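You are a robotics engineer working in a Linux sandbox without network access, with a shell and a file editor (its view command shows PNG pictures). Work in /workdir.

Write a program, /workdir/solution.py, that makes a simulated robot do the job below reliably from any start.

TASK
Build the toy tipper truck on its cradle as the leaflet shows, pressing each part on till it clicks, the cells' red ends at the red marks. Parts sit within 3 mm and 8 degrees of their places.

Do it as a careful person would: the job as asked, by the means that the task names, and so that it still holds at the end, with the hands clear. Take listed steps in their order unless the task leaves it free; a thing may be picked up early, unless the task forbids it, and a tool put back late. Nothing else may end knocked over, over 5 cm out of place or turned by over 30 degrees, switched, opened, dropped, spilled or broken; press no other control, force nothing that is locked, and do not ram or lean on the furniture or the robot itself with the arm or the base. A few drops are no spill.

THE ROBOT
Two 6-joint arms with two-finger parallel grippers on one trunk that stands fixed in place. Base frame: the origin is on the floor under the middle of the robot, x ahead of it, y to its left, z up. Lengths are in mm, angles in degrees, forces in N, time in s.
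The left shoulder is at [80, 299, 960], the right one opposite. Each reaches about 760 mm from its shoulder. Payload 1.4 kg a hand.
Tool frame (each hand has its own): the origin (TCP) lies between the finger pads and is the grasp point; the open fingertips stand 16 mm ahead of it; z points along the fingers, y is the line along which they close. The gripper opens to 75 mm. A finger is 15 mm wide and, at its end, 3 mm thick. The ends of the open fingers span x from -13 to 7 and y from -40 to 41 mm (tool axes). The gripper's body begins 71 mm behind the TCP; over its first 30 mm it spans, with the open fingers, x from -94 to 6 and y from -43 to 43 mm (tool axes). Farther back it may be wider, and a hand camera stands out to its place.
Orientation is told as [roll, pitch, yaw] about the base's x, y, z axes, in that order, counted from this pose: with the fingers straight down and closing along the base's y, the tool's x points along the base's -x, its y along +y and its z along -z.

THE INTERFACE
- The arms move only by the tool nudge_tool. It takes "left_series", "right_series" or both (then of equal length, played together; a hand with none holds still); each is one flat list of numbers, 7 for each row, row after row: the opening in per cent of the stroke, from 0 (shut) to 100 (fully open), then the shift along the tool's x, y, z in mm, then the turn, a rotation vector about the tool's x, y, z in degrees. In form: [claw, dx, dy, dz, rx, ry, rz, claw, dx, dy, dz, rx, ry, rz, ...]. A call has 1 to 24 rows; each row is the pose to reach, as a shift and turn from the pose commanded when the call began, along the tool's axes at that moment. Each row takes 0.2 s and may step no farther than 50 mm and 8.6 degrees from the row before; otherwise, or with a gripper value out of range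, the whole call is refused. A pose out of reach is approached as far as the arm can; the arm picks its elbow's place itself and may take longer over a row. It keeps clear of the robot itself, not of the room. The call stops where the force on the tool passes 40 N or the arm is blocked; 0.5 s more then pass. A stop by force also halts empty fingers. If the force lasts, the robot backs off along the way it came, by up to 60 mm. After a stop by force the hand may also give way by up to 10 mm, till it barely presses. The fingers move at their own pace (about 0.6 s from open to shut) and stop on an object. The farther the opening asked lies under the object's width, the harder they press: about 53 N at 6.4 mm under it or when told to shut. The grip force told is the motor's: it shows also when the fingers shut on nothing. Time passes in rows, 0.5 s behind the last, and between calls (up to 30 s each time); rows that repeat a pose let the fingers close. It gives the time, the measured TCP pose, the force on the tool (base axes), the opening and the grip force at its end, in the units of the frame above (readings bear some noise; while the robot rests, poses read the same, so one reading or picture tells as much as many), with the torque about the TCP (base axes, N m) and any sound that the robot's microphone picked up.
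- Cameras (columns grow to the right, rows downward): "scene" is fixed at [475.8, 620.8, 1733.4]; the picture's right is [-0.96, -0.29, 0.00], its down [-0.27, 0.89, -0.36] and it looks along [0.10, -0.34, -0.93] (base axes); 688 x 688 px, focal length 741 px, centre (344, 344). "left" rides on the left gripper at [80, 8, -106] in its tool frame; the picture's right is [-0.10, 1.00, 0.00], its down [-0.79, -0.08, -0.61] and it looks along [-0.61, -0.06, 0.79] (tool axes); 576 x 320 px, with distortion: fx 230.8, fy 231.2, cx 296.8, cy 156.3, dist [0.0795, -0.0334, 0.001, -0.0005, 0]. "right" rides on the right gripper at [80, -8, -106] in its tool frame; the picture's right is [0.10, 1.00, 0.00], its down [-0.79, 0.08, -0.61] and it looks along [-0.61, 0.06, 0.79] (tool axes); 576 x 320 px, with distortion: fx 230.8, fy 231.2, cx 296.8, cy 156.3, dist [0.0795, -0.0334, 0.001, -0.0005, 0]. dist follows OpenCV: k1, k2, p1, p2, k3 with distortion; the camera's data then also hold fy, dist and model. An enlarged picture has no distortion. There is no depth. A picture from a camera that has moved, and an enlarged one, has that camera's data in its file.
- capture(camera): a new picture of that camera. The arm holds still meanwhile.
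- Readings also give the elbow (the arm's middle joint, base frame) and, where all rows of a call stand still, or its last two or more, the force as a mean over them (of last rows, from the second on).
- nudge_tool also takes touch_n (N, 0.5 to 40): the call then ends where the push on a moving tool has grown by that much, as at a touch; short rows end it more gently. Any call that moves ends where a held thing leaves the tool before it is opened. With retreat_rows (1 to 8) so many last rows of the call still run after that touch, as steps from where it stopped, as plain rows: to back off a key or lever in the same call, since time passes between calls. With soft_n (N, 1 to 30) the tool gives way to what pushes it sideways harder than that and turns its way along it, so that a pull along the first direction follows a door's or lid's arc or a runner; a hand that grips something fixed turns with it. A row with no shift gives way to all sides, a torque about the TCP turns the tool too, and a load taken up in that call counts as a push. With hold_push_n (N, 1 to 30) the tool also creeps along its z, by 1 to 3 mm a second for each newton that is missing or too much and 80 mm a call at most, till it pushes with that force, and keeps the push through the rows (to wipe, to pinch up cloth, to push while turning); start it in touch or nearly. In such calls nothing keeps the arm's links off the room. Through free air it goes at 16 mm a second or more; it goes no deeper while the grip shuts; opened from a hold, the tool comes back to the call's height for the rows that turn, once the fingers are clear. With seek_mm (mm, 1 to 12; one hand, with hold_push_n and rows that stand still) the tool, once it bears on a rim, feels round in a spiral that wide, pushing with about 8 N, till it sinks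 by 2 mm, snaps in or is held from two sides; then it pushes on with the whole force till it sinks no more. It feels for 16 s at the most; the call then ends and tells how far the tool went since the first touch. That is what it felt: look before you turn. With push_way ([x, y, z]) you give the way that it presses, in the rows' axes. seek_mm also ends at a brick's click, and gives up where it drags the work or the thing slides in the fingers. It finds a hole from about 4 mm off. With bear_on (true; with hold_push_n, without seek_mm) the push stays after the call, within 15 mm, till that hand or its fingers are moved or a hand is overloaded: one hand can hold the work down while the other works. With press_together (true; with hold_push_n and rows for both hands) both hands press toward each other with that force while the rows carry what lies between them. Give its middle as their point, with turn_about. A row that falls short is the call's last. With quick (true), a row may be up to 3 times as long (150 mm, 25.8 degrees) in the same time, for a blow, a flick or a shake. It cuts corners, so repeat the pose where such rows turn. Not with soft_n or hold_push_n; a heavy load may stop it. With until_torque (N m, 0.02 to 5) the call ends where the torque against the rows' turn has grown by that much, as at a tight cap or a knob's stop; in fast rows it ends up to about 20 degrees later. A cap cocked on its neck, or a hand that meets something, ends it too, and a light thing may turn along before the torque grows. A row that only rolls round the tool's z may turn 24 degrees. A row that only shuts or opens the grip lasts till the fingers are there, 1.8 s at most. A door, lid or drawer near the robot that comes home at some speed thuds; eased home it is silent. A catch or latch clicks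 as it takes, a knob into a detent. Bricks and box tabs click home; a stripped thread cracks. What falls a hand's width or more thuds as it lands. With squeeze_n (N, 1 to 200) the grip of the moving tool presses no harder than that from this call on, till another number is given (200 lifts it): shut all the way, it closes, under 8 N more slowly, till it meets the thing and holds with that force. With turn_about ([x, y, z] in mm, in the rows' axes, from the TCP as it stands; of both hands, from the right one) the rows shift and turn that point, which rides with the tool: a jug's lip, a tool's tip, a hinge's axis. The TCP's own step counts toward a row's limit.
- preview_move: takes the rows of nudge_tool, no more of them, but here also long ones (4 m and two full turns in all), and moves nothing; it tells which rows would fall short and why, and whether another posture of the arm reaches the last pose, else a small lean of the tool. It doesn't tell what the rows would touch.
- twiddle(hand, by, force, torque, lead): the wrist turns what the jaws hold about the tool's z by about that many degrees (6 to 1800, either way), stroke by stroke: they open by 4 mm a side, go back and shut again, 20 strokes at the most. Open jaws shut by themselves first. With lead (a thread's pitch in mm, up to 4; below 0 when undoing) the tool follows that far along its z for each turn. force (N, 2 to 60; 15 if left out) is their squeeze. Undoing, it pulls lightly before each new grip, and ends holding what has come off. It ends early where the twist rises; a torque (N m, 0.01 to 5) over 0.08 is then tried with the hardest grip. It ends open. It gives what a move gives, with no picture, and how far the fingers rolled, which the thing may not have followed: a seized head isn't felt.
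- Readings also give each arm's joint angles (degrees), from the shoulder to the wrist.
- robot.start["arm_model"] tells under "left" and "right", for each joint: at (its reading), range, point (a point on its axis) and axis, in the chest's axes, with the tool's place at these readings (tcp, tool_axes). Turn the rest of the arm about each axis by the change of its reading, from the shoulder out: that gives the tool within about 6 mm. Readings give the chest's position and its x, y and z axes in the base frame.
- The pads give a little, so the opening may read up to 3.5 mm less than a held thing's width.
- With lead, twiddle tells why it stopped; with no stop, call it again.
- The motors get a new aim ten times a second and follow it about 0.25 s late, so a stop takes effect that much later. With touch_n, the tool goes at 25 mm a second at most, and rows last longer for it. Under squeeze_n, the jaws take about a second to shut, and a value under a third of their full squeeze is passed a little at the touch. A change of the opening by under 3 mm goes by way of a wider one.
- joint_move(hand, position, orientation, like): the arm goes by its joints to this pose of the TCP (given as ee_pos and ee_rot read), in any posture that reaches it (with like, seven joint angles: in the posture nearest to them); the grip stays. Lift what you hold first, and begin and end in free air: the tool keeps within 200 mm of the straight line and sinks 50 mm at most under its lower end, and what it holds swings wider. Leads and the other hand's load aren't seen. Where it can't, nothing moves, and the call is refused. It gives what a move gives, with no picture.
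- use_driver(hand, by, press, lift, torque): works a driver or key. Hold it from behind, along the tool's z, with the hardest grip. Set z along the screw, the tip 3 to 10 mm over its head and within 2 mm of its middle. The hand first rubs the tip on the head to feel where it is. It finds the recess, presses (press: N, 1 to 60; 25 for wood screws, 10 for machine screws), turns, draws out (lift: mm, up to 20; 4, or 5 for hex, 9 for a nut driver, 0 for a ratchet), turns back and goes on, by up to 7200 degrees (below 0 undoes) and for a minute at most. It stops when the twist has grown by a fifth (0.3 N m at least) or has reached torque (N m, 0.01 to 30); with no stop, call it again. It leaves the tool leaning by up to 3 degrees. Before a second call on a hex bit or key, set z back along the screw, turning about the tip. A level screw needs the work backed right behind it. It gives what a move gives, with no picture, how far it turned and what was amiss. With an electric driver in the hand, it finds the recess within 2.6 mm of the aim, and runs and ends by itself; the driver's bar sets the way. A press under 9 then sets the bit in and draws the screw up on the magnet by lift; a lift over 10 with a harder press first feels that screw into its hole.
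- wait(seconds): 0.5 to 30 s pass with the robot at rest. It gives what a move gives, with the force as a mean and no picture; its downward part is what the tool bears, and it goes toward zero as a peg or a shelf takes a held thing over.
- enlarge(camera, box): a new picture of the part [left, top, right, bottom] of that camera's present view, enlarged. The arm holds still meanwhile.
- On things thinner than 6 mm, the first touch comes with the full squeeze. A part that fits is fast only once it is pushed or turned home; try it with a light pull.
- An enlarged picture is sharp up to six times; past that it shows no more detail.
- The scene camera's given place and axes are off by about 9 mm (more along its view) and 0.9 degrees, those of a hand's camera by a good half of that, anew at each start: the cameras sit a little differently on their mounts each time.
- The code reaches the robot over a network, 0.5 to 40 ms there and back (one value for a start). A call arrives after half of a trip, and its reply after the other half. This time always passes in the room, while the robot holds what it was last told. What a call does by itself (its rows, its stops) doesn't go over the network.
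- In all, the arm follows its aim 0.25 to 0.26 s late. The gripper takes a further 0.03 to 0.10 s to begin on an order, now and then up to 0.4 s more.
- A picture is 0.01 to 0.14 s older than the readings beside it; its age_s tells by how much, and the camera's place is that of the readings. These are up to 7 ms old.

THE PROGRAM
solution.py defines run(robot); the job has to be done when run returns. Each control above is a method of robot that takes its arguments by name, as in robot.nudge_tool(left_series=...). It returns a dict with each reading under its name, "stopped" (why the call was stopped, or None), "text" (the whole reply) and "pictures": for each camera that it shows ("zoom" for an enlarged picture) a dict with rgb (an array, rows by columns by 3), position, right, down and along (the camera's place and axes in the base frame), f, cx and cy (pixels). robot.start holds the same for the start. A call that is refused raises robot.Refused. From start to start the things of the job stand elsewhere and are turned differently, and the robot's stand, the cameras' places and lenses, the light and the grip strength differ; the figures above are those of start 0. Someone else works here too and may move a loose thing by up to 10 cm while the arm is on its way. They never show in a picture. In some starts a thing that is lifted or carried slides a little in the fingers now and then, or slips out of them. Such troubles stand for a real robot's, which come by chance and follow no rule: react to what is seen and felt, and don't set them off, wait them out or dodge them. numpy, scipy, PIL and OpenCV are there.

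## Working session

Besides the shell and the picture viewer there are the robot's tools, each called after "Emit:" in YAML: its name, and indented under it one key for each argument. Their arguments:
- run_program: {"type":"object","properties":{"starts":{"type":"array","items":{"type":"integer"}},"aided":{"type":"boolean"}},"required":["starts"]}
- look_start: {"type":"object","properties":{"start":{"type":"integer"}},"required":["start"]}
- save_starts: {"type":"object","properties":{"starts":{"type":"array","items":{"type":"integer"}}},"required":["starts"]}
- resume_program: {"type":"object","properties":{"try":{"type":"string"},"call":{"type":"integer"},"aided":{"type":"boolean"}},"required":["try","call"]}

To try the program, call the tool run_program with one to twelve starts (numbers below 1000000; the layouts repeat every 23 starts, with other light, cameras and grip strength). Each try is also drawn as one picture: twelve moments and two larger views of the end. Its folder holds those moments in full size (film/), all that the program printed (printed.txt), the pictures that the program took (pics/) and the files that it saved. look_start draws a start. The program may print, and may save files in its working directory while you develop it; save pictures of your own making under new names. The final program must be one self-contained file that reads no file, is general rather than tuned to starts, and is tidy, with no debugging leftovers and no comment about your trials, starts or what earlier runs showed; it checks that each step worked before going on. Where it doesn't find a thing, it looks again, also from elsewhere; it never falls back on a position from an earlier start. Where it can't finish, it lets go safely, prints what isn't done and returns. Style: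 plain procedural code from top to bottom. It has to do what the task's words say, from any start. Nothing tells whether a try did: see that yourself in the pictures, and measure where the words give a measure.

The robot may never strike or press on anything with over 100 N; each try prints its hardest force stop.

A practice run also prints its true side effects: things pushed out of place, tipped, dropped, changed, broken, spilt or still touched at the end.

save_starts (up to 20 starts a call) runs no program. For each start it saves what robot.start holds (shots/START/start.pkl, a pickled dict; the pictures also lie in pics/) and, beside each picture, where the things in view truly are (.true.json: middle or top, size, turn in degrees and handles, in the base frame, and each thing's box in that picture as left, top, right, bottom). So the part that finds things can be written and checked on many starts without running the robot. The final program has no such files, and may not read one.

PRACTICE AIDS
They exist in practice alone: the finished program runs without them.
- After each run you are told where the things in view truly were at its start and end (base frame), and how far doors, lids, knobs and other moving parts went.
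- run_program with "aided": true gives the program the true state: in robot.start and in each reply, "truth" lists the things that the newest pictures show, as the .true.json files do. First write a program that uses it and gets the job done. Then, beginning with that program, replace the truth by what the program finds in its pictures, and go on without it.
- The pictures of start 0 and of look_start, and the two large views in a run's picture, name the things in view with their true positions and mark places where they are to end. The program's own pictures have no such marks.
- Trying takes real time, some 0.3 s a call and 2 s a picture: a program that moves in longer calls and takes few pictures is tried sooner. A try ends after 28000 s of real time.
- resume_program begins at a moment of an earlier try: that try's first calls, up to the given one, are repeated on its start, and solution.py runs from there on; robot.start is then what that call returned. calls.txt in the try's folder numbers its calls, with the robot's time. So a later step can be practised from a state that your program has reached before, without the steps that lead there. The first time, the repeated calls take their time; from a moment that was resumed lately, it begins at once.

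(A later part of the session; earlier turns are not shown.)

```bash
cd /workdir && cat src/0_head.py src/4_arm.py src/5_look.py
```

```text
"""Builds the toy tipper truck on its cradle, with the arm that is nearer to it.

Lengths are in mm and angles in degrees. Places are told in the cradle's frame: the origin lies on the
table under the cradle's middle, x points to the truck's front, y to the leaflet and z up.
"""
import re
from contextlib import suppress
from itertools import product
from types import SimpleNamespace

import cv2
import numpy as np
from scipy.spatial import ConvexHull, cKDTree
from scipy.spatial.transform import Rotation

# ---------------------------------------------------------------- poses (4 x 4 matrices)


def shift(x=0.0, y=0.0, z=0.0):
    pose = np.eye(4)
    pose[:3, 3] = x, y, z
    return pose


def turn(x=0.0, y=0.0, z=0.0):
    pose = np.eye(4)
    pose[:3, :3] = Rotation.from_euler("xyz", [x, y, z], degrees=True).as_matrix()
    return pose


def from_axes(origin, *axes):
    pose = shift(*origin)
    pose[:3, :3] = Rotation.from_matrix(np.transpose(axes)).as_matrix()
    return pose


def from_six(six):
    """Pose from a shift and a rotation vector."""
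    pose = shift(*six[:3])
    pose[:3, :3] = cv2.Rodrigues(np.radians(np.array(six[3:], float)))[0]
    return pose


def to_six(pose):
    return np.concatenate([pose[..., :3, 3], Rotation.from_matrix(pose[..., :3, :3]).as_rotvec(degrees=True)], -1)


def inv(pose):
    return np.linalg.inv(pose)


def apply(pose, points):
    places = pose[:3, 3] if pose.ndim == 2 else pose[:, None, :3, 3]
    return np.asarray(points, float) @ np.swapaxes(pose[..., :3, :3], -1, -2) + places


def gap(goal, pose):
    """The shift and the turn that take a pose to a goal, along the axes that both are told in."""
    return np.concatenate([(goal - pose)[..., :3, 3], to_six(goal @ inv(pose))[..., 3:]], -1)


def heading(pose):
    return np.degrees(np.arctan2(pose[1, 0], pose[0, 0]))


def wrap(angle, period=360):
    return (angle + period / 2) % period - period / 2


def length(vector):
    return np.linalg.norm(vector, axis=-1)


# ---------------------------------------------------------------- the arm

JOINTS = [0, 1, 3, 4, 5, 6]
STIFFNESS = np.array([80, 80, 80, 10, 10, 10])  # N m for each radian
SLIDING = np.array([0.2, 0.95, 0.7, 0.55, 0.33, 0.3])  # how far friction holds a moving joint behind its command
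STICKING = np.array([0.3, 1.2, 1.25, 0.9, 0.5, 0.45])  # and a resting one
STROKE = 75
BENT = 32  # with the elbow straighter than this, the arm moves coarsely and its readings mislead
DOWN = np.array([0.0, 0, -1])


class Trouble(Exception):
    """A step went otherwise than it should."""


def make_arm(start, side):
    model = start["arm_model"][side]
    chest = np.subtract(start[side + "_ee_pos"], model["tcp"])
    points, axes = np.array(model["point"])[JOINTS] + chest, np.array(model["axis"])[JOINTS]
    axes /= length(axes)[:, None]
    twists = np.zeros((6, 4, 4))
    twists[:, :3, :3], twists[:, :3, 3] = np.cross(np.eye(3), axes[:, None]), np.cross(points, axes)
    return SimpleNamespace(points=points, axes=axes, twists=twists, at=np.array(model["at"])[JOINTS],
                           limits=np.array(model["range"])[JOINTS].T,
                           tool=from_axes(model["tcp"] + chest, *model["tool_axes"]))


def use_arm(job, side):
    """Work with this arm from now on. How its camera sits on the hand is taken from the start's readings."""
    job.side, job.arm = side, make_arm(job.robot.start, side)
    take_readings(job, job.robot.start)
    job.eye = inv(forward(job.arm, job.joints)[0]) @ make_view(job.robot.start["pictures"][side]).pose
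    job.command = job.joints


def shoulder(job):
    return apply(job.base, job.arm.points[0])


def bearing(job, place):
    """The direction from the shoulder to a place."""
    x, y, _ = place - shoulder(job)
    return np.degrees(np.arctan2(y, x))


def forward(arm, joints):
    """Tool poses in the base frame for joint angles, and how the tool shifts and turns with each joint."""
    angles = np.radians(joints - arm.at)[..., None, None]
    links = np.eye(4) + np.sin(angles) * arm.twists + (1 - np.cos(angles)) * (arm.twists @ arm.twists)
    for k in range(1, 6):
        links[..., k, :, :] = links[..., k - 1, :, :] @ links[..., k, :, :]
    poses = links[..., 5, :, :] @ arm.tool
    axes, points = ((links[..., :3, :3] @ v[..., None])[..., 0] for v in (arm.axes, arm.points))
    levers = poses[..., None, :3, 3] - points - links[..., :3, 3]
    return poses, np.swapaxes(np.concatenate([np.radians(np.cross(axes, levers)), axes], -1), -1, -2)


def solve(arm, goals, joints):
    """Joint angles for tool poses in the base frame, and how far they keep from the joints' ends."""
    weights = np.array([1, 1, 1, 3, 3, 3])
    joints = np.broadcast_to(joints, goals.shape[:-2] + (6,))
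    for _ in range(22):
        poses, rates = forward(arm, joints)
        miss, rates = gap(goals, poses) * weights, rates * weights[:, None]
        if length(miss).max() < 0.01:
            break
        across = np.swapaxes(rates, -1, -2)
        step = np.linalg.solve(across @ rates + 0.02 * np.eye(6), across @ miss[..., None])[..., 0]
        joints = joints + step * np.minimum(1, 30 / abs(step).max(-1, keepdims=True).clip(1e-9))
        joints[..., 2], joints[..., 5] = joints[..., 2].clip(18), wrap(joints[..., 5])
    room = np.minimum(joints - arm.limits[0] - [0, 0, 20, 0, 8, 0], arm.limits[1] - [0, 0, 0, 0, 8, 0] - joints)
    return joints, np.where(length(miss) < 0.1, room.min(-1), -99)


def tool_pose(job, joints=None, errors=None):
    """Where the tool truly is. errors: of the six joint readings, of the base's pose and of the tool's."""
    errors = job.errors if errors is None else errors
    read = forward(job.arm, (job.joints if joints is None else joints) + errors[:6])[0]
    return from_six(errors[6:12]) @ job.base @ read @ from_six(errors[12:])


def reach(job, goals, near=None):
    """The joint readings at which the tool truly has these poses, and the room left in the joints."""
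    goals = inv(from_six(job.errors[6:12]) @ job.base) @ goals @ inv(from_six(job.errors[12:]))
    if near is None:
        near = np.tile([0.0, 40, 70, 40, 90, 0], goals.shape[:-2] + (1,))
        outward = goals[..., :3, 3] - 150 * goals[..., :3, 2] - job.arm.points[0]
        near[..., 0] = job.arm.axes[0, 2] * np.degrees(np.arctan2(outward[..., 1], outward[..., 0]))
    joints, room = solve(job.arm, goals, near)
    return joints - job.errors[:6], room


def straightest(job):
    """The least reading of the elbow at which the arm still moves finely."""
    return BENT - min(job.errors[2], 0)


def joints_for(job, goal, near=None):
    joints, room = reach(job, goal, near)
    if room < -3.5:
        raise Trouble("the hand can't reach there")
    return joints


def take_readings(job, reply):
    told = {key[len(job.side) + 1:]: value for key, value in reply.items() if key.startswith(job.side + "_")}
    read = shift(*told["ee_pos"]) @ turn(*told["ee_rot"]) @ turn(y=180)
    joints = np.array(told["joint angles"])[JOINTS]
    job.joints = solve(job.arm, read, joints)[0] if abs(joints[2] - 14) > 8 else joints
    job.width, job.reply = told["width"], reply


def send(job, commands, touching=False, **options):
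    """Play joint commands as rows, with more rows put in where the steps are long."""
    rows = []
    for last, command in zip([job.command] + list(commands), commands):
        step = to_six(inv(forward(job.arm, last)[0]) @ forward(job.arm, command)[0])
        count = int(max(length(step[:3]) / 35, length(step[3:]) / 6.5, abs(command - last).max() / 6)) + 1
        rows += list(np.linspace(last, command, count + 1)[1:].clip(job.arm.limits[0] + 1, job.arm.limits[1] - 1))
    for first in range(0, len(rows), 20):
        part = np.array(rows[first:first + 20])
        steps = to_six(inv(forward(job.arm, job.command)[0]) @ forward(job.arm, part)[0])
        series = np.c_[np.full(len(part), np.clip(100 * job.opening / STROKE, 0, 100)), steps]
        take_readings(job, job.robot.nudge_tool(**{job.side + "_series": series.ravel().tolist()}, **options))
        job.command = part[-1]
        check_reply(job, touching)


def listen(job, reply):
    """Keep track of whether the part in work has clicked home, and of whether it or an earlier one came off."""
    for sound in re.findall(r"\b(snap|pop)\b", reply["text"]):
        job.popped = job.popped or (sound == "pop" and not job.clicked)
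        job.clicked = sound == "snap"


def check_reply(job, touching=False):
    """A lost part is trouble, and so is a stop, unless the hand was meant to touch something."""
    listen(job, job.reply)
    if job.reply["stopped"]:
        job.command = job.joints
    if job.held and ("left the tool" in str(job.reply["stopped"]) or job.width < job.held_width / 3):
        thing, job.held = job.held, None
        thing.pose, thing.lost = tool_pose(job) @ job.in_hand, True
        raise Trouble(f"the {thing.name} left the fingers")
    if job.reply["stopped"] and not touching:
        raise Trouble(job.reply["stopped"])


def jump(job, joints):
    """Go to joint angles through free air. Afterwards the commanded pose is known exactly."""
    pose = forward(job.arm, joints)[0] @ turn(y=180)
    angles = Rotation.from_matrix(pose[:3, :3]).as_euler("xyz", degrees=True)
    try:
        take_readings(job, job.robot.joint_move(hand=job.side, position=pose[:3, 3].tolist(),
                                                orientation=angles.tolist(), like=np.insert(joints, 2, 0).tolist()))
    except job.robot.Refused:
        return send(job, [joints])
    job.command = joints
    check_reply(job)


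def leads(job, path):
    """How far the commands must run ahead of a path for the joints to follow it in spite of friction."""
    lead, result = (job.command - job.joints).clip(-STICKING, STICKING), []
    turned = job.joints
    for joints in path:
        moving = abs(joints - turned) > 0.04
        lead = np.where(moving, np.sign(joints - turned) * SLIDING, lead)
        turned = np.where(moving, joints, turned)
        result.append(lead)
    return np.array(result)


def follow(job, path, **options):
    send(job, path + leads(job, path), **options)


def line(job, start, goal, near, step):
    """Joint angles along the straight way from one tool pose to another, as far as it lies within easy reach."""
    way = to_six(inv(start) @ goal)
    count = int(max(length(way[:3]), 4 * length(way[3:])) / step) + 1
    joints, room = reach(job, np.array([start @ from_six(way * (k + 1) / count) for k in range(count)]), near)
    if room[-1] < -3.5:
        raise Trouble("the hand can't reach there")
    return joints[(room >= -3.5) & (joints[:, 2] >= min(joints[-1, 2] - 2, straightest(job)))]


def glide(job, goal):
    follow(job, line(job, tool_pose(job), goal, job.joints, 10))


def settle(job, goal, way, across, along, lead=None):
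    """Come to a pose along a way, anew and with a corrected lead till it is met that well across and along it.
    Joints that would stick take a run-up first. Gives the lead of the commands over the joints."""
    path = line(job, shift(*-way * [12, 12, 26]) @ goal, goal, job.joints, 7)
    motion = path[-1] - path[0]
    sense = np.where(abs(motion) > 0.1, np.sign(motion), 1)
    run_up = path[0] - sense * (2.4 * STICKING - abs(motion)).clip(0)
    lead = 0.8 * SLIDING * sense if lead is None else lead
    for gain, leeway in ((0.6, 1), (0.4, 1.2), (0.3, 1.4), (0.3, 1.8), (0.3, 2.2), (0, 1)):
        send(job, np.vstack([path[0], run_up, run_up, path[0], path]) + lead)
        miss = gap(goal, tool_pose(job))[:3]
        if length(np.cross(miss, way)) < across * leeway and abs(miss @ way) < along * leeway:
            break
        lead = lead + gain * (path[-1] - job.joints).clip(-STICKING, STICKING)
    return lead


def jaws(job, opening, **options):
    job.opening = opening
    send(job, [job.command], **options)


def push_lead(job, joints, force):
    """How far the commands must run ahead of the soft joints for the tool to push with a force."""
    rates = np.degrees(forward(job.arm, joints)[1][:3]) / 1000
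    return np.degrees(rates.T @ job.base[:3, :3].T @ force / STIFFNESS)


# ---------------------------------------------------------------- looking

BODY = box(-94, 8, -65, 65, -120, -60)


def joined(things):
    return shape([apply(thing.pose, solid) for thing in things for solid in KINDS[thing.name].form.solids])


def middle_of(thing):
    return apply(thing.pose, KINDS[thing.name].middle)


def truck(job):
    return [thing for thing in job.things if thing.fitted]


def hand_shape(width):
    return shape(finger_solids(width) + carriage_solids(width) + [BODY])


def look(job, points, camera=None):
    """An enlarged picture (by the hand's camera, unless another is named) that takes in these points."""
    camera = camera or job.side
    lens, tool = job.robot.start["pictures"][camera], tool_pose(job)
    pose, least = (job.scene, 0.2) if camera == "scene" else (tool @ job.eye, 0.3)
    size = np.array(lens["rgb"].shape[1::-1])
    local = apply(inv(pose), points)
    pixels = ([lens["cx"], lens["cy"]] + 1.03 * lens["f"] * local[:, :2] / local[:, 2:].clip(20)).clip(0, size)
    half = size * np.clip(((np.ptp(pixels, axis=0) + 30) / size).max(), least, 1) / 2
    middle = ((pixels.min(0) + pixels.max(0)) / 2).clip(half, size - half)
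    frame = np.r_[middle - half, middle + half].round().astype(int).tolist()
    reply = job.robot.enlarge(camera=camera, box=frame)
    listen(job, reply)
    view = make_view(reply["pictures"]["zoom"], job.balance[camera])
    view.pose = pose
    if job.held:
        job.held.pose = tool @ job.in_hand
    view.hand = (hand_shape(job.width), tool)
    return block(job, view, [])


def block(job, view, leave_out):
    """The view with the hand and all things but these as what may hide something."""
    view.blockers = [view.hand] + [(KINDS[thing.name].form, thing.pose) for thing in others(job, *leave_out)]
    return view


def others(job, *things):
    return [thing for thing in job.things if not thing.lost and all(thing is not t for t in things)]


def calibrate_eye(job):
    """Find how the camera sits on the hand from how the fingers show in it."""
    sights = []
    for opening in (STROKE, 45, 22):
        jaws(job, opening)
        view = look(job, apply(tool_pose(job), box(-10, 10, -opening / 2 - 8, opening / 2 + 8, -25, 22)))
        view.pose, view.blockers = job.eye, []
        sights.append((shape(finger_solids(job.width)), view))
    result = fit(sights, np.eye(4), (7, 5, 7, 0.4, 0.4, 0.4))
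    if result.share > 0.3:
        job.eye = inv(result.pose) @ job.eye
    return result.share > 0.3


def first_doubt(job):
    """The covariance of the arm's errors before any look. Those of the joints turn the hand by some degrees,
    but leave the fingertips nearly in place."""
    spread = np.diag([1.2, 2.2, 2.2, 2.8, 2, 3, 15, 15, 18, 0.3, 0.3, 1.2, 2, 2, 2, 0.5, 0.5, 0.5])
    spread[6:9, :6] = -job.base[:3, :3] @ forward(job.arm, job.joints)[1][:3] @ spread[:6, :6]
    return spread @ spread.T


def locate_hand(job, view):
    """Correct the arm's errors by how the cradle and the truck show in a view (a Kalman step).
    Where they don't show well within the expected spread, a wider one is tried."""
    tool = tool_pose(job)
    job.doubt += np.diag(np.r_[np.full(6, 0.1), np.zeros(12)] ** 2)
    rates = np.transpose([gap(tool, tool_pose(job, errors=job.errors + 0.01 * e)) / 0.01 for e in np.eye(18)])
    spread = np.linalg.cholesky(rates @ job.doubt @ rates.T)
    sights, pivot = [(joined(truck(job)), block(job, view, truck(job)))], shift(*tool[:3, 3])
    result, scale = fit(sights, np.eye(4), spread, pivot), 1
    if result.share < 0.42:
        wider = fit(sights, np.eye(4), 3 * spread, pivot)
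        result, scale = (wider, 3) if wider.share > max(result.share + 0.08, 0.3) else (result, 1)
    if result.share < 0.22:
        return False
    gain = job.doubt @ rates.T @ inv(spread).T
    job.errors = job.errors + scale * gain @ result.state
    job.doubt -= gain @ (np.eye(6) - scale ** 2 * inv(result.information)) @ gain.T
    view.pose, view.hand = tool_pose(job) @ job.eye, (view.hand[0], tool_pose(job))
    if job.held:
        job.held.pose[:] = tool_pose(job) @ job.in_hand
    return True


def corners(things, margin=0):
    """The corners of boxes round things."""
    return np.vstack([apply(t.pose, box(*np.c_[KINDS[t.name].low - margin, KINDS[t.name].high + margin].ravel()))
                      for t in things])


def place_truck(job, pose):
    """Take the chassis to have this pose, with the fitted parts in their seats."""
    for part in truck(job)[1:]:
        part.pose, part.lost = pose if part.name == "chassis" else seat_pose(part.seat), False


def locate_truck(job, view):
    """Correct the arm's errors, and follow the truck through the play that it has in the cradle."""
    if not locate_hand(job, view):
        raise Trouble("the truck doesn't show as it should")
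    parts = truck(job)[1:]
    if parts:
        result = fit([(joined(parts), block(job, view, parts))], np.eye(4), (0.5, 0.5, 0, 0, 0, 0.3), parts[0].pose)
        if result.share < 0.18 and result.count > 200:
            raise Trouble("the truck isn't in its place")
        place_truck(job, result.pose @ parts[0].pose)


def locate(job, view, thing, spread, pivot=None, pose=None):
    view = block(job, without_seams(view) if thing.name == "bed" else view, [thing])
    return fit([(KINDS[thing.name].form, view)], thing.pose if pose is None else pose, spread, pivot)


def locate_held(job, view):
    """Find how the held thing lies between the fingers, unless the truck hides it. It may have slid or turned."""
    if len(visible_edges(KINDS[job.held.name].form, job.held.pose, block(job, view, [job.held]))[0]) < 35:
        return
    pads = tool_pose(job) @ shift(z=8)
    askew = 10 if job.held.name == "beacon" else 1.5
    kept, slid = (locate(job, view, job.held, spread, pads)
                  for spread in ((0.6, 0.4, 0.6, 0.5, 0.8, 0.5), (4, 0.8, 4, askew, 9, askew)))
    result = slid if slid.share > kept.share + 0.08 else kept
    if result.share < 0.22:
        result = locate(job, view, job.held, (8, 1, 8, askew, 20, askew), pads)
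    if result.share < 0.22:
        raise Trouble(f"the {job.held.name} doesn't show in the fingers")
    job.held.pose[:] = result.pose
    job.in_hand = inv(tool_pose(job)) @ result.pose


def right_way_round(view, pose):
    """A wheel's pose, turned round if need be: its hole is darker than the face round it, its hub is lighter.
    One that hangs level at the height of the rods sits on a rod, with its hole inward."""
    if abs(pose[2, 3] - 50) < 8 and abs(pose[2, 1]) < 0.3:
        return pose if pose[1, 1] * pose[1, 3] < 0 else pose @ turn(z=180)
    side = np.sign(apply(inv(pose), view.pose[:3, 3])[1])
    if not len(in_sight(view, apply(pose, [(0, 8 * side, 0)]), view.blockers)):
        return pose
    rings = (round_bar(1, (0, 0), *((8 * side, r) for r in radii)) for radii in ((0, 0.6, 1.2), (5, 7, 9, 10.5)))
    middle, face = (np.percentile(view.rgb[cells_of(view, project(view, apply(pose, ring)))][:, :2].mean(1), 15)
                    for ring in rings)
    return pose if (middle < 0.95 * face) == (side > 0) else pose @ turn(z=180)
```

```bash
cd /workdir && cat src/6_plan.py; cat dev/x3.py
```

```text
# ---------------------------------------------------------------- keeping clear

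TIP, ROOT = finger_solids(0)[:2]
FINGER_SKIN = np.vstack([skin([TIP, np.maximum(ROOT, [6, -99, -99])], 3), skin([ROOT], 7),
                         skin(carriage_solids(0)[:1], 14)])
BODY_SKIN = skin([BODY, box(-80, -10, -35, 35, -200, -120)], 16)
CAMERA_SKIN = skin([box(-13, 13, -13, 13, -27, 0)], 7)
TABLE = np.array([(0, 0, 1, 0)])
LEAFLET = np.array([(0, -0.866, 0.5, 54), (1, 0, 0, -225)])  # it leans behind one plane and ends at the other


def hand_skin(job, width):
    finger = FINGER_SKIN + [0, width / 2, 0]
    return np.vstack([finger, finger * [1, -1, 1], BODY_SKIN, apply(job.eye, CAMERA_SKIN)])


def clearance(tools, points, things, most=20, fixed=(TABLE, LEAFLET)):
    """For each tool pose, how far points that ride on the tool keep from table, leaflet and things."""
    least = np.full(len(tools), float(most))
    for planes in fixed:
        local = planes @ tools
        least = np.minimum(least, ((local[..., :3] @ points.T).min(2) + local[..., 3]).max(1))
    for thing in things:
        form = KINDS[thing.name].form
        middle = (form.corners.min(0) + form.corners.max(0)) / 2
        radius = length(form.corners - middle).max() + most
        poses = inv(thing.pose) @ tools
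        centres = apply(inv(poses), [middle])[:, 0]
        squares = (centres ** 2).sum(1)[:, None] - 2 * centres @ points.T + (points ** 2).sum(1)
        pose, point = np.nonzero(squares < radius ** 2)
        local = np.einsum("nij,nj->ni", poses[pose, :3, :3], points[point]) + poses[pose, :3, 3]
        np.minimum.at(least, pose, distance(local, form, most))
    return least


def raised(job, joints, height):
    """Joint angles that have the tool higher, and leaning more if they must."""
    tool = tool_pose(job, joints)
    axis = np.cross(tool[:3, 3] - shoulder(job), [0, 0, 1])
    for lean in (0, 6, 12, 20, 30):
        goal = from_six(np.r_[tool[:3, 3] + [0, 0, height], lean * axis / length(axis)]) @ shift(*-tool[:3, 3]) @ tool
        higher, room = reach(job, goal, joints)
        if room > 1 and higher[2] > min(joints[2] - 2, straightest(job) + 6):
            return higher
    return joints - [0, height / 9, 0, 0, 0, 0]


def travel(job, goal):
    """Go to joint angles, by as low a way as keeps the hand and what it holds clear of everything."""
    points = hand_skin(job, job.width)
    if job.held:
        points = np.vstack([points, apply(job.in_hand, KINDS[job.held.name].skin)])
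    heights = (0, 30, 60, 100, 150)
    ups, downs = ([raised(job, joints, h) if h else joints for h in heights] for joints in (job.joints, goal))
    ways = []
    for up, down in sorted(np.ndindex(5, 5), key=sum):
        corners = [job.joints, ups[up], downs[down], goal]
        legs = [np.linspace(a, b, int(length((b - a) * [10, 9, 7, 4, 4, 2]) / 18) + 2)[1:]
                for a, b in zip(corners, corners[1:]) if abs(a - b).max() > 0.01]
        tools = tool_pose(job, np.vstack([job.joints] + legs))
        clear = clearance(tools, points, others(job, job.held))
        wanted = np.min([clear[k] - 3 + 0.2 * length((tools - tools[k])[:, :3, 3]) for k in (0, -1)], 0).clip(max=16)
        ways.append(((clear - wanted).min(), legs))
        if ways[-1][0] >= 0:
            break
    for leg in max(ways, key=lambda way: way[0])[1]:
        follow(job, np.vstack([leg[1:-1:2], leg[-1]]))
    jump(job, job.joints)


def approach(job, goal, offset):
    """Travel to a tool pose shifted by an offset, or by as much of it as the arm reaches."""
    travel(job, line(job, shift(*offset) @ goal, goal, None, 2)[0])


def hover(job, anchor, azimuth, tilt):
    """Travel to a hand pose, or to one as much nearer to the shoulder and as much turned away from it
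    as the joints need to keep well off their ends."""
    toward, aslant = shoulder(job) - anchor, wrap(bearing(job, anchor) - azimuth)
    goals = np.array([hand_pose(anchor + nearer * toward, azimuth + share * aslant, tilt)
                      for share in (0, 0.25, 0.5, 1) for nearer in np.arange(0, 0.2, 0.02)])
    travel(job, joints_for(job, goals[reach(job, goals)[1].clip(max=20).argmax()]))


def hand_pose(anchor, azimuth, tilt, roll=0):
    """The tool pose that has the fingertips' lower corner at the anchor. The fingers lean from straight down
    by tilt toward the azimuth, and that plane is rolled about the azimuth's line."""
    return shift(*anchor) @ turn(z=azimuth) @ turn(x=roll) @ turn(y=180 - tilt) @ shift(-6.5, 0, -16)


def grips(name, far=False):
    """Ways to hold a kind of thing: the tool's poses in its frame, the widths between the pads and demerits.
    With far, also those that reach farthest and serve only to fetch it nearer."""
    def ways(width, anchors, azimuths, tilts, best, twist=0, roll=0, demerit=0.0):
        return [(turn(z=azimuth) @ hand_pose((-back, side, height), twist, tilt, roll), width,
                 demerit + abs(tilt - best) / 25 + (twist + roll) / 20 + k / 5)
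                for k, (back, side, height) in enumerate(anchors) for azimuth in azimuths for tilt in tilts]

    if name == "chassis":
        found = (ways(54, [(50, 0, 8)], [180], range(10, 55, 4), 24)
                 + ways(54, [(10, 0, 6)], [0], range(0, 49, 4), 20, demerit=1))
    elif name == "axle":
        found = ways(30, [(6, 0, 8.5)], [0, 180], range(20, 53, 4), 28)
    elif name == "gearbox":
        found = (ways(26, [(-1, 0, 12.5), (3, 0, 12.5)], [180], range(0, 57, 4), 36)
                 + ways(26, [(6, 0, 12.5)], [0], range(0, 49, 4), 20))
    elif name == "cell":
        found = ways(14, [(5, 0, -3.5)], [0, 180], range(-12, 49, 4), 24)
    elif name == "cover":
        found = ways(54, [(6, 0, 9)], [0, 180], range(10, 59, 4), 30)
    elif name == "wheel":
        found = (ways(44, [(4, 0, -5), (0, 0, -5), (-3, 0, -5)], [90, -90], range(16, 53, 4), 30)
                 + ways(44, [(-5.5, 0, -5), (-5.5, 0, -4), (-5.5, 0, -3)], [-90], range(40, 59, 2), 40, demerit=0.6))
    elif name == "cab":
        found = (ways(52, [(4, 0, 30)], [180, 0], range(10, 67, 4), 34)
                 + ways(52, [(16, 0, 30)], [180], range(50, 67, 2), 34))
    elif name == "bed":
        found = ways(58, [(0, 0, 14), (20, 0, 16), (40, 0, 22)], [180], range(10, 63, 4), 34)
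        found += far * ways(3, [(39, 27.5, 33)], [180], range(40, 69, 2), 40, demerit=1)
        for twist in far * (0, 6, 12, 18, 24):
            found += ways(3, [(6, twist / 7 - 59.5, 33)], [90], range(40, 69, 2), 40, twist=twist, demerit=1)
    else:
        found = ways(16, [(3, 0, 4)], range(-45, 46, 15), range(12, 53, 4), 28)
        for roll, back, height in far * ((0, 3, 6), (0, 0, 7.5), (12, 0, 7.5), (18, 0, 7.5), (24, 0, 7.5), (29, 0, 8)):
            found += ways(16, [(back, 0, height)], [-0.8 * roll], np.arange(50, 59, 0.5), 28,
                          roll=roll, demerit=1 - back / 5)
    return [np.array(column) for column in zip(*found)]


def grips_all_round(name, pose):
    """Ways to hold a thing that lies anyhow, told as by grips: from all sides that have the fingers point down."""
    spins = range(-60, 91, 30) if on_end(name, pose) else [0]
    found = []
    for axis, width, place in HANDLES[name]:
        for spin, sense, depth in product(spins, (0, 180), (5, 1) if name in AXES else (5, 1, -3.5)):
            handle = spun(name, spin) @ shift(*place) @ turn(z=sense + 90 * (axis == 0))
            ways = (handle @ turn(y=angle) @ shift(z=depth - 16) for angle in range(0, 360, 3))
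            found += [(way, width, (5 - depth) / 6 + abs(spin) / 200) for way in ways
                      if -0.68 < -(pose @ way)[2, 0] < 0.82 and (pose @ way)[2, 2] < -0.56]
    return [np.array(column) for column in zip(*found)]


def squared(grip):
    """A grip as it is once the pads have turned flat faces square to themselves."""
    pad, across = apply(grip, [3, 0, 10]), grip[:3, 1]
    return shift(*pad) @ from_six(np.r_[0, 0, 0, np.degrees(np.cross(across, across.round()))]) @ shift(*-pad) @ grip


def rate(job, thing, tools, widths, spare, way=DOWN, force=0):
    """A mark in mm for how well the hand can hold a thing at these tool poses, having come along a way."""
    joints, room = reach(job, tools)
    for k in np.flatnonzero(room > 0) if force else ():
        pushing = joints[k] + push_lead(job, joints[k], force * way)
        room[k] = min(room[k], (pushing - job.arm.limits[0]).min(), (job.arm.limits[1] - pushing).min())
    before, room_before = reach(job, shift(*-18 * way) @ tools, joints)
    bend, least_bend = (angles[:, 2] - straightest(job) for angles in (joints, np.minimum(joints, before)))
    marks = np.min([room, room_before + 3, 0.5 + least_bend / 10, 3 + least_bend / 2], 0).clip(max=8)
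    marks = np.minimum(marks, bend / 2 - 3) if force else marks
    for width in set(widths):
        points = hand_skin(job, min(width + spare, STROKE))
        for back in (0, 8, 14):
            some = np.flatnonzero((widths == width) & (marks > -4))
            clear = clearance(shift(*-back * way) @ tools[some], points, others(job, thing), 8)
            marks[some] = np.minimum(marks[some], clear)
    return marks


def rate_swing(job, thing, poses):
    """A mark for grips that meet a flat face askew: the thing swings square as the fingers close."""
    swings = np.array([pose @ inv(squared(pose)) for pose in poses])
    angles = length(to_six(swings)[:, 3:])
    free = clearance(thing.pose @ swings, KINDS[thing.name].skin, others(job, thing), 20, []) - 14
    return np.where((angles > 1) & (thing.name not in AXES), np.minimum(free, 3 - angles / 16), 8)


def merit(*marks):
    """One figure for several marks: the least counts most, and little is gained past 3 mm."""
    return np.minimum(np.min(np.broadcast_arrays(*marks), 0), 3) + 0.05 * sum(marks)


def seat_pose(seat, offset=np.eye(4)):
    """Where a part is to be; an offset is taken about its origin, along the axes of what it sits on."""
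    return seat.on.pose @ shift(*seat.place) @ offset @ seat.turned


def release_pose(seat):
    """Where the hand takes a part before it lets go."""
    return seat_pose(seat, seat.entry[-1][0])


def rate_seats(job, thing, seats, poses, widths):
    """A mark for each seat and each grip."""
    return np.array([rate(job, thing, release_pose(seat) @ poses, widths, 3, seat.way, seat.most) - seat.demerit
                     for seat in seats])


def table_room(job, tools, widths):
    """How far the hand keeps from the table at tool poses."""
    return clearance(tools, hand_skin(job, min(widths.max() + 12, STROKE)), [], 8, [TABLE])


def resting_places(job, thing, lie):
    """Free places to set a thing down in a lie, and their demerits: spots on the table where parts lay,
    and the holders of its kind."""
    known = [other for other in job.things if other.name in PARTS and other.home is not None]
    spots = [middle_of(new_thing(other.name, other.home))[:2] for other in known if not KINDS[other.name].rest]
    spots.sort(key=lambda spot: length(spot - shoulder(job)[:2]))
    places = [shift(*spot) @ turn(z=angle) @ lying(thing.name, lie)
              for spot, angle in product(spots[:4], range(0, 360, 12))]
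    held = KINDS[thing.name].rest and lie == UPRIGHT
    holders = [other.home @ turn(z=angle) for other in known for angle in (0, 180) if held and other.name == thing.name]
    demerits = np.r_[np.full(len(places), 2.0 * bool(held)), np.zeros(len(holders))]
    places = np.array(places + holders)
    obstacles = [other for other in others(job, thing) if other.name != "holder" or not held]
    free = clearance(places, KINDS[thing.name].skin, obstacles, 12, [LEAFLET])
    return places[free >= free.max() - 3], demerits[free >= free.max() - 3]


def onward(job, thing, seats, lie):
    """The grips that take a thing on from a lie, as grips tells them, and marks for them where they lead:
    at a seat, or on the table in a better lie."""
    if lie == UPRIGHT:
        poses, widths, demerits = grips(thing.name)
        return poses, widths, demerits, rate_seats(job, thing, seats, poses, widths).max(0)
    poses, widths, demerits = grips_all_round(thing.name, lying(thing.name, lie))
    marks = np.max([table_room(job, lying(thing.name, better) @ poses, widths)
                    for better in better_lies(thing.name, lie)], 0)
    return poses, widths, demerits, np.minimum(marks, table_room(job, lying(thing.name, lie) @ poses, widths))


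def staging(job, thing, seats, lie, poses, widths):
    """For each of these grips, the merit and the pose of the best place to set the thing down in a lie,
    from where it can be taken on."""
    next_poses, next_widths, demerits, marks = onward(job, thing, seats, lie)
    places, drawbacks = resting_places(job, thing, lie)
    again = np.max([merit(rate(job, thing, places @ next_poses[k], next_widths[[k] * len(places)], 12), marks[k])
                    - demerits[k] for k in np.argsort(demerits - merit(marks))[:4]], 0) - drawbacks
    places, again = (values[np.argsort(-again)[:480 // len(poses)]] for values in (places, again))
    merits = np.array([again + merit(rate(job, thing, places @ pose, np.full(len(places), width), 12))
                       for pose, width in zip(poses, widths)])
    return merits.max(1), places[merits.argmax(1)]


def out_of_reach(job, thing):
    """Whether it is the beacon, standing so far off that only the fingertips get to it."""
    far = length((thing.pose[:3, 3] - shoulder(job))[:2]) > 640
    return far and thing.name == "beacon" and lie_of(thing) == UPRIGHT


def choose_grip(job, thing, seats):
    """The best grip for a thing where it lies, and its width. Unless it serves at a seat, also the lie
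    in which it is to set the thing down first."""
    lie, spare = lie_of(thing), 14 if thing.name == "cover" else 8  # a touch on its rim would tip the cover over
    here = np.array([-99])
    if lie == UPRIGHT:
        poses, widths, demerits, seated = onward(job, thing, seats, lie)
        here = rate(job, thing, thing.pose @ poses, widths, spare)
        direct = merit(here, seated) - demerits
        best = direct.argmax()
        good = thing.taken or direct[best] > (merit(8, seated) - demerits).max() - 2
        if good and here[best] > 0.5 and seated[best] > min(0.5, seated.max() - 1):
            return poses[best], widths[best], None
        poses, widths, demerits = grips(thing.name, far=True)
        here = np.minimum(rate(job, thing, thing.pose @ poses, widths, spare), rate_swing(job, thing, poses))
        if out_of_reach(job, thing) and here.max() > -2:
            return poses[(merit(here) - demerits).argmax()], widths[0], lie
    if here.max() < 1.5:
        more = grips_all_round(thing.name, thing.pose)
        marks = rate(job, None, thing.pose @ more[0], more[1], spare)
        if lie != UPRIGHT or marks.max() > here.max() + 0.7:
            (poses, widths, demerits), here = more, marks
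    for aim in better_lies(thing.name, lie) + [lie]:
        marks = np.minimum(here, table_room(job, lying(thing.name, aim) @ poses, widths))
        if marks.max() > (-5 if aim == lie else 1):
            some = np.flatnonzero(marks > min(marks.max() - 0.7, 3))
            some = some[np.argsort(demerits[some], kind="stable")][:48]
            some = some[::len(some) // 12 + 1]
            later = staging(job, thing, seats, aim, poses[some], widths[some])[0]
            best = some[(merit(here[some]) - 0.5 * demerits[some] + later).argmax()]
            if aim == lie or later.max() > 1.5:
                return poses[best], widths[best], aim
    raise Trouble(f"the hand can't get at the {thing.name}")


def traced(name,after):
    f=globals()[name]
    def g(job,*a,**k):
        n=DEV.calls;t=time.time();r=f(job,*a,**k);s=after(job,r,DEV.calls-n,*a)
        if s: print(f' {name}[{DEV.calls}]',s,f'{time.time()-t:.0f}s' if time.time()-t>8 else '')
        return r
    globals()[name]=g
def gdesc(G):
    z=G[:3,2];y=G[:3,1];az=np.degrees(np.arctan2(-y[0],y[1]));return f'N {apply(G,[6.5,0,16])} az {az:.0f} tilt {np.degrees(np.arctan2(z[0]*np.cos(np.radians(az))+z[1]*np.sin(np.radians(az)),-z[2])):.0f}'
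traced('choose_grip',lambda job,r,n,t,s:f'{t.name} at {middle_of(t)} h {heading(t.pose):.0f} up {t.pose[2,:3]}: '+(gdesc(r[0]) if lie_of(t)==UPRIGHT else 'W '+gdesc(t.pose@r[0]))+f' lie {r[2]}')
traced('grasp',lambda job,r,n,t,G,w,s:f'{r} width {job.width} '+(f'in hand {to_six(job.in_hand@G)} q {job.joints}' if r else ''))
traced('lift',lambda job,r,n:n>1 and 'drawn out')
traced('draw_near',lambda job,r,n:'done')
traced('set_down',lambda job,r,n,s,l:f'{l} tool {gdesc(tool_pose(job))}')
traced('offer',lambda job,r,n,s,a:f'{n} calls aside {a} miss {gap(r[0],tool_pose(job))} q {job.joints}')
traced('press',lambda job,r,n,g,l,f:DEV.verbose and f'F {np.array(f)} off {-gap(g,tool_pose(job))}')
traced("press_home",lambda job,r,n,s,g,l:f'clicked {job.clicked}')
traced('how_far_out',lambda job,r,n,s:f'{r:.1f}')
traced('poke',lambda job,r,n,s:f'clicked {job.clicked}')
traced('squeeze_on',lambda job,r,n,s,t:f'{n} calls clicked {job.clicked} {gdesc(tool_pose(job))} q {job.joints}')
traced('review',lambda job,r,n,t:f'lost {t.lost} off {min((gap(t.pose,seat_pose(s)) for s in seats_for(job,t)),key=length)}')
traced('go_in',lambda job,r,n,s,g,l:f'off {-gap(g,tool_pose(job))[:3]}')
def true_rel(job,name):
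    DEV.calls+=1;T=[(true_pose(t),t['tilt']) for t in job.robot.r.capture(camera='scene').get('truth',[]) if t['name'].split()[-1] in KINDS]
    c=[(p,k) for (n,p),k in T if n=='chassis']
    if c: print('  TRUE chassis',to_six(c[0][0])[[0,1,2,5]],c[0][1],[(n,str(to_six(inv(c[0][0])@p)[[0,1,2,5]]),k) for (n,p),k in T if n==name and p[2,3]>35])
_mount=mount
def mount(job,t):
    try: _mount(job,t)
    finally:
        if job.robot.start.get('truth'): true_rel(job,t.name)
        checkpoint(job,t.name+str(sum(o.fitted and o.name==t.name for o in job.things))+('' if t.fitted else f'_{DEV.calls}'))
def part(job,n,k=0): return [t for t in job.things if t.name==n][k]
_bw=best_way_round
def best_way_round(view,name,pose,spread):
    r=_bw(view,name,pose,spread);print(f' spot {name} {r[0]:.2f} {r[1][:2,3]} h {heading(r[1]):.0f}');return r
_run=run
_ready=get_ready
def get_ready(job): _ready(job);checkpoint(job,'ready')
def resume(robot,path):
    job=restore(robot,path);take_readings(job,robot.start)
    try: build_truck(job)
    except Trouble as e: print(e)
    leave(job)

def whats_true(job,name):
    if not job.robot.start.get('truth'): return []
    DEV.calls+=1;T=[t for t in job.robot.r.capture(camera='scene').get('truth',[])+(DEV.truth or []) if t['name'].endswith(name)]
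    return sorted({(tuple(apply(inv(WB0),t['centre']).round().tolist()),round(wrap(t['yaw']+135)),t['tilt']) for t in T})
_seek=seek
def seek(job,t,seats):
    t0=time.time();_seek(job,t,seats)
    print(f'  SEEK[{DEV.calls}] {t.name} lost {t.lost} at {middle_of(t)} up {t.pose[2,:3]} h {heading(t.pose):.0f} {time.time()-t0:.0f}s TRUE',[w for w in whats_true(job,t.name) if all(length(middle_of(o)-w[0])>9 for o in others(job,t) if o.name==t.name)])
    checkpoint(job,f'seek{DEV.calls}')
_ch=changes
def changes(job,view):
    R=_ch(job,view);im=view.rgb.copy()
    for p in R:
        cv2.drawContours(im,cv2.findContours(p.astype(np.uint8),cv2.RETR_LIST,cv2.CHAIN_APPROX_NONE)[0],-1,(255,0,255),1)
    cv2.imwrite(f'ch{DEV.calls:04d}.jpg',im[...,::-1]);print(' changes',[int(p.sum()) for p in R]);return R
_sf=spot_fallen
def spot_fallen(job,view,thing,ground,poses):
    t=time.time();DEV.quiet=True;R=_sf(job,view,thing,ground,poses);DEV.quiet=False
    if R:
        print(f' spot_fallen[{DEV.calls}]',[f'{s:.2f} {apply(p,KINDS[thing.name].middle).round()} {p[2,:3]}' for s,p in R[:2]])
        overlay(view,[(KINDS[thing.name].form,R[0][1])],f'sf{DEV.calls:04d} {R[0][0]:.2f}')
    return R
_lo=look_over
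def look_over(job,thing):
    DEV.over=_lo(job,thing);print(' look_over',gdesc(tool_pose(job)));return DEV.over
_ms=make_sure
def make_sure(job,close,thing,ground,guesses):
    t=time.time();_ff=fit_fallen
    def ff(job,view,name,pose,ground,spread):
        DEV.quiet=True;r=_ff(job,view,name,pose,ground,spread)
        if spread[2]==4: print(f'  o0 second {r[0]:.2f} {apply(r[1],KINDS[name].middle).round()} {r[1][2,:3]} h {heading(r[1]):.0f}')
        return r
    globals()['fit_fallen']=ff
    try: s,p=_ms(job,close,thing,ground,guesses)
    finally: globals()['fit_fallen']=_ff;DEV.quiet=False
    r=job.robot;job.robot=None;b=job.before;job.before=None
    pickle.dump((job,close,DEV.over,thing,guesses,DEV.truth),open(f'ms{DEV.calls:04d}.pk','wb'));job.robot=r;job.before=b
    print(f' make_sure[{DEV.calls}] {s:.2f} {apply(p,KINDS[thing.name].middle).round()} up {p[2,:3]} {time.time()-t:.0f}s')
    overlay(DEV.over,[(KINDS[thing.name].form,p)],f'ms{DEV.calls:04d} {s:.2f}')
    return s,p

traced('pose_askew',lambda job,r,n:'no' if r is None else f'ASKEW {to_six(r)}')
traced('find_loose',lambda job,r,n:f'LOOSE {[t.name for t in job.things if t.lost]}')
traced('lower_to',lambda job,r,n,p:f'{to_six(p)}')
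traced('let_go',lambda job,r,n,*a:f'opening {job.opening:.0f}')
```

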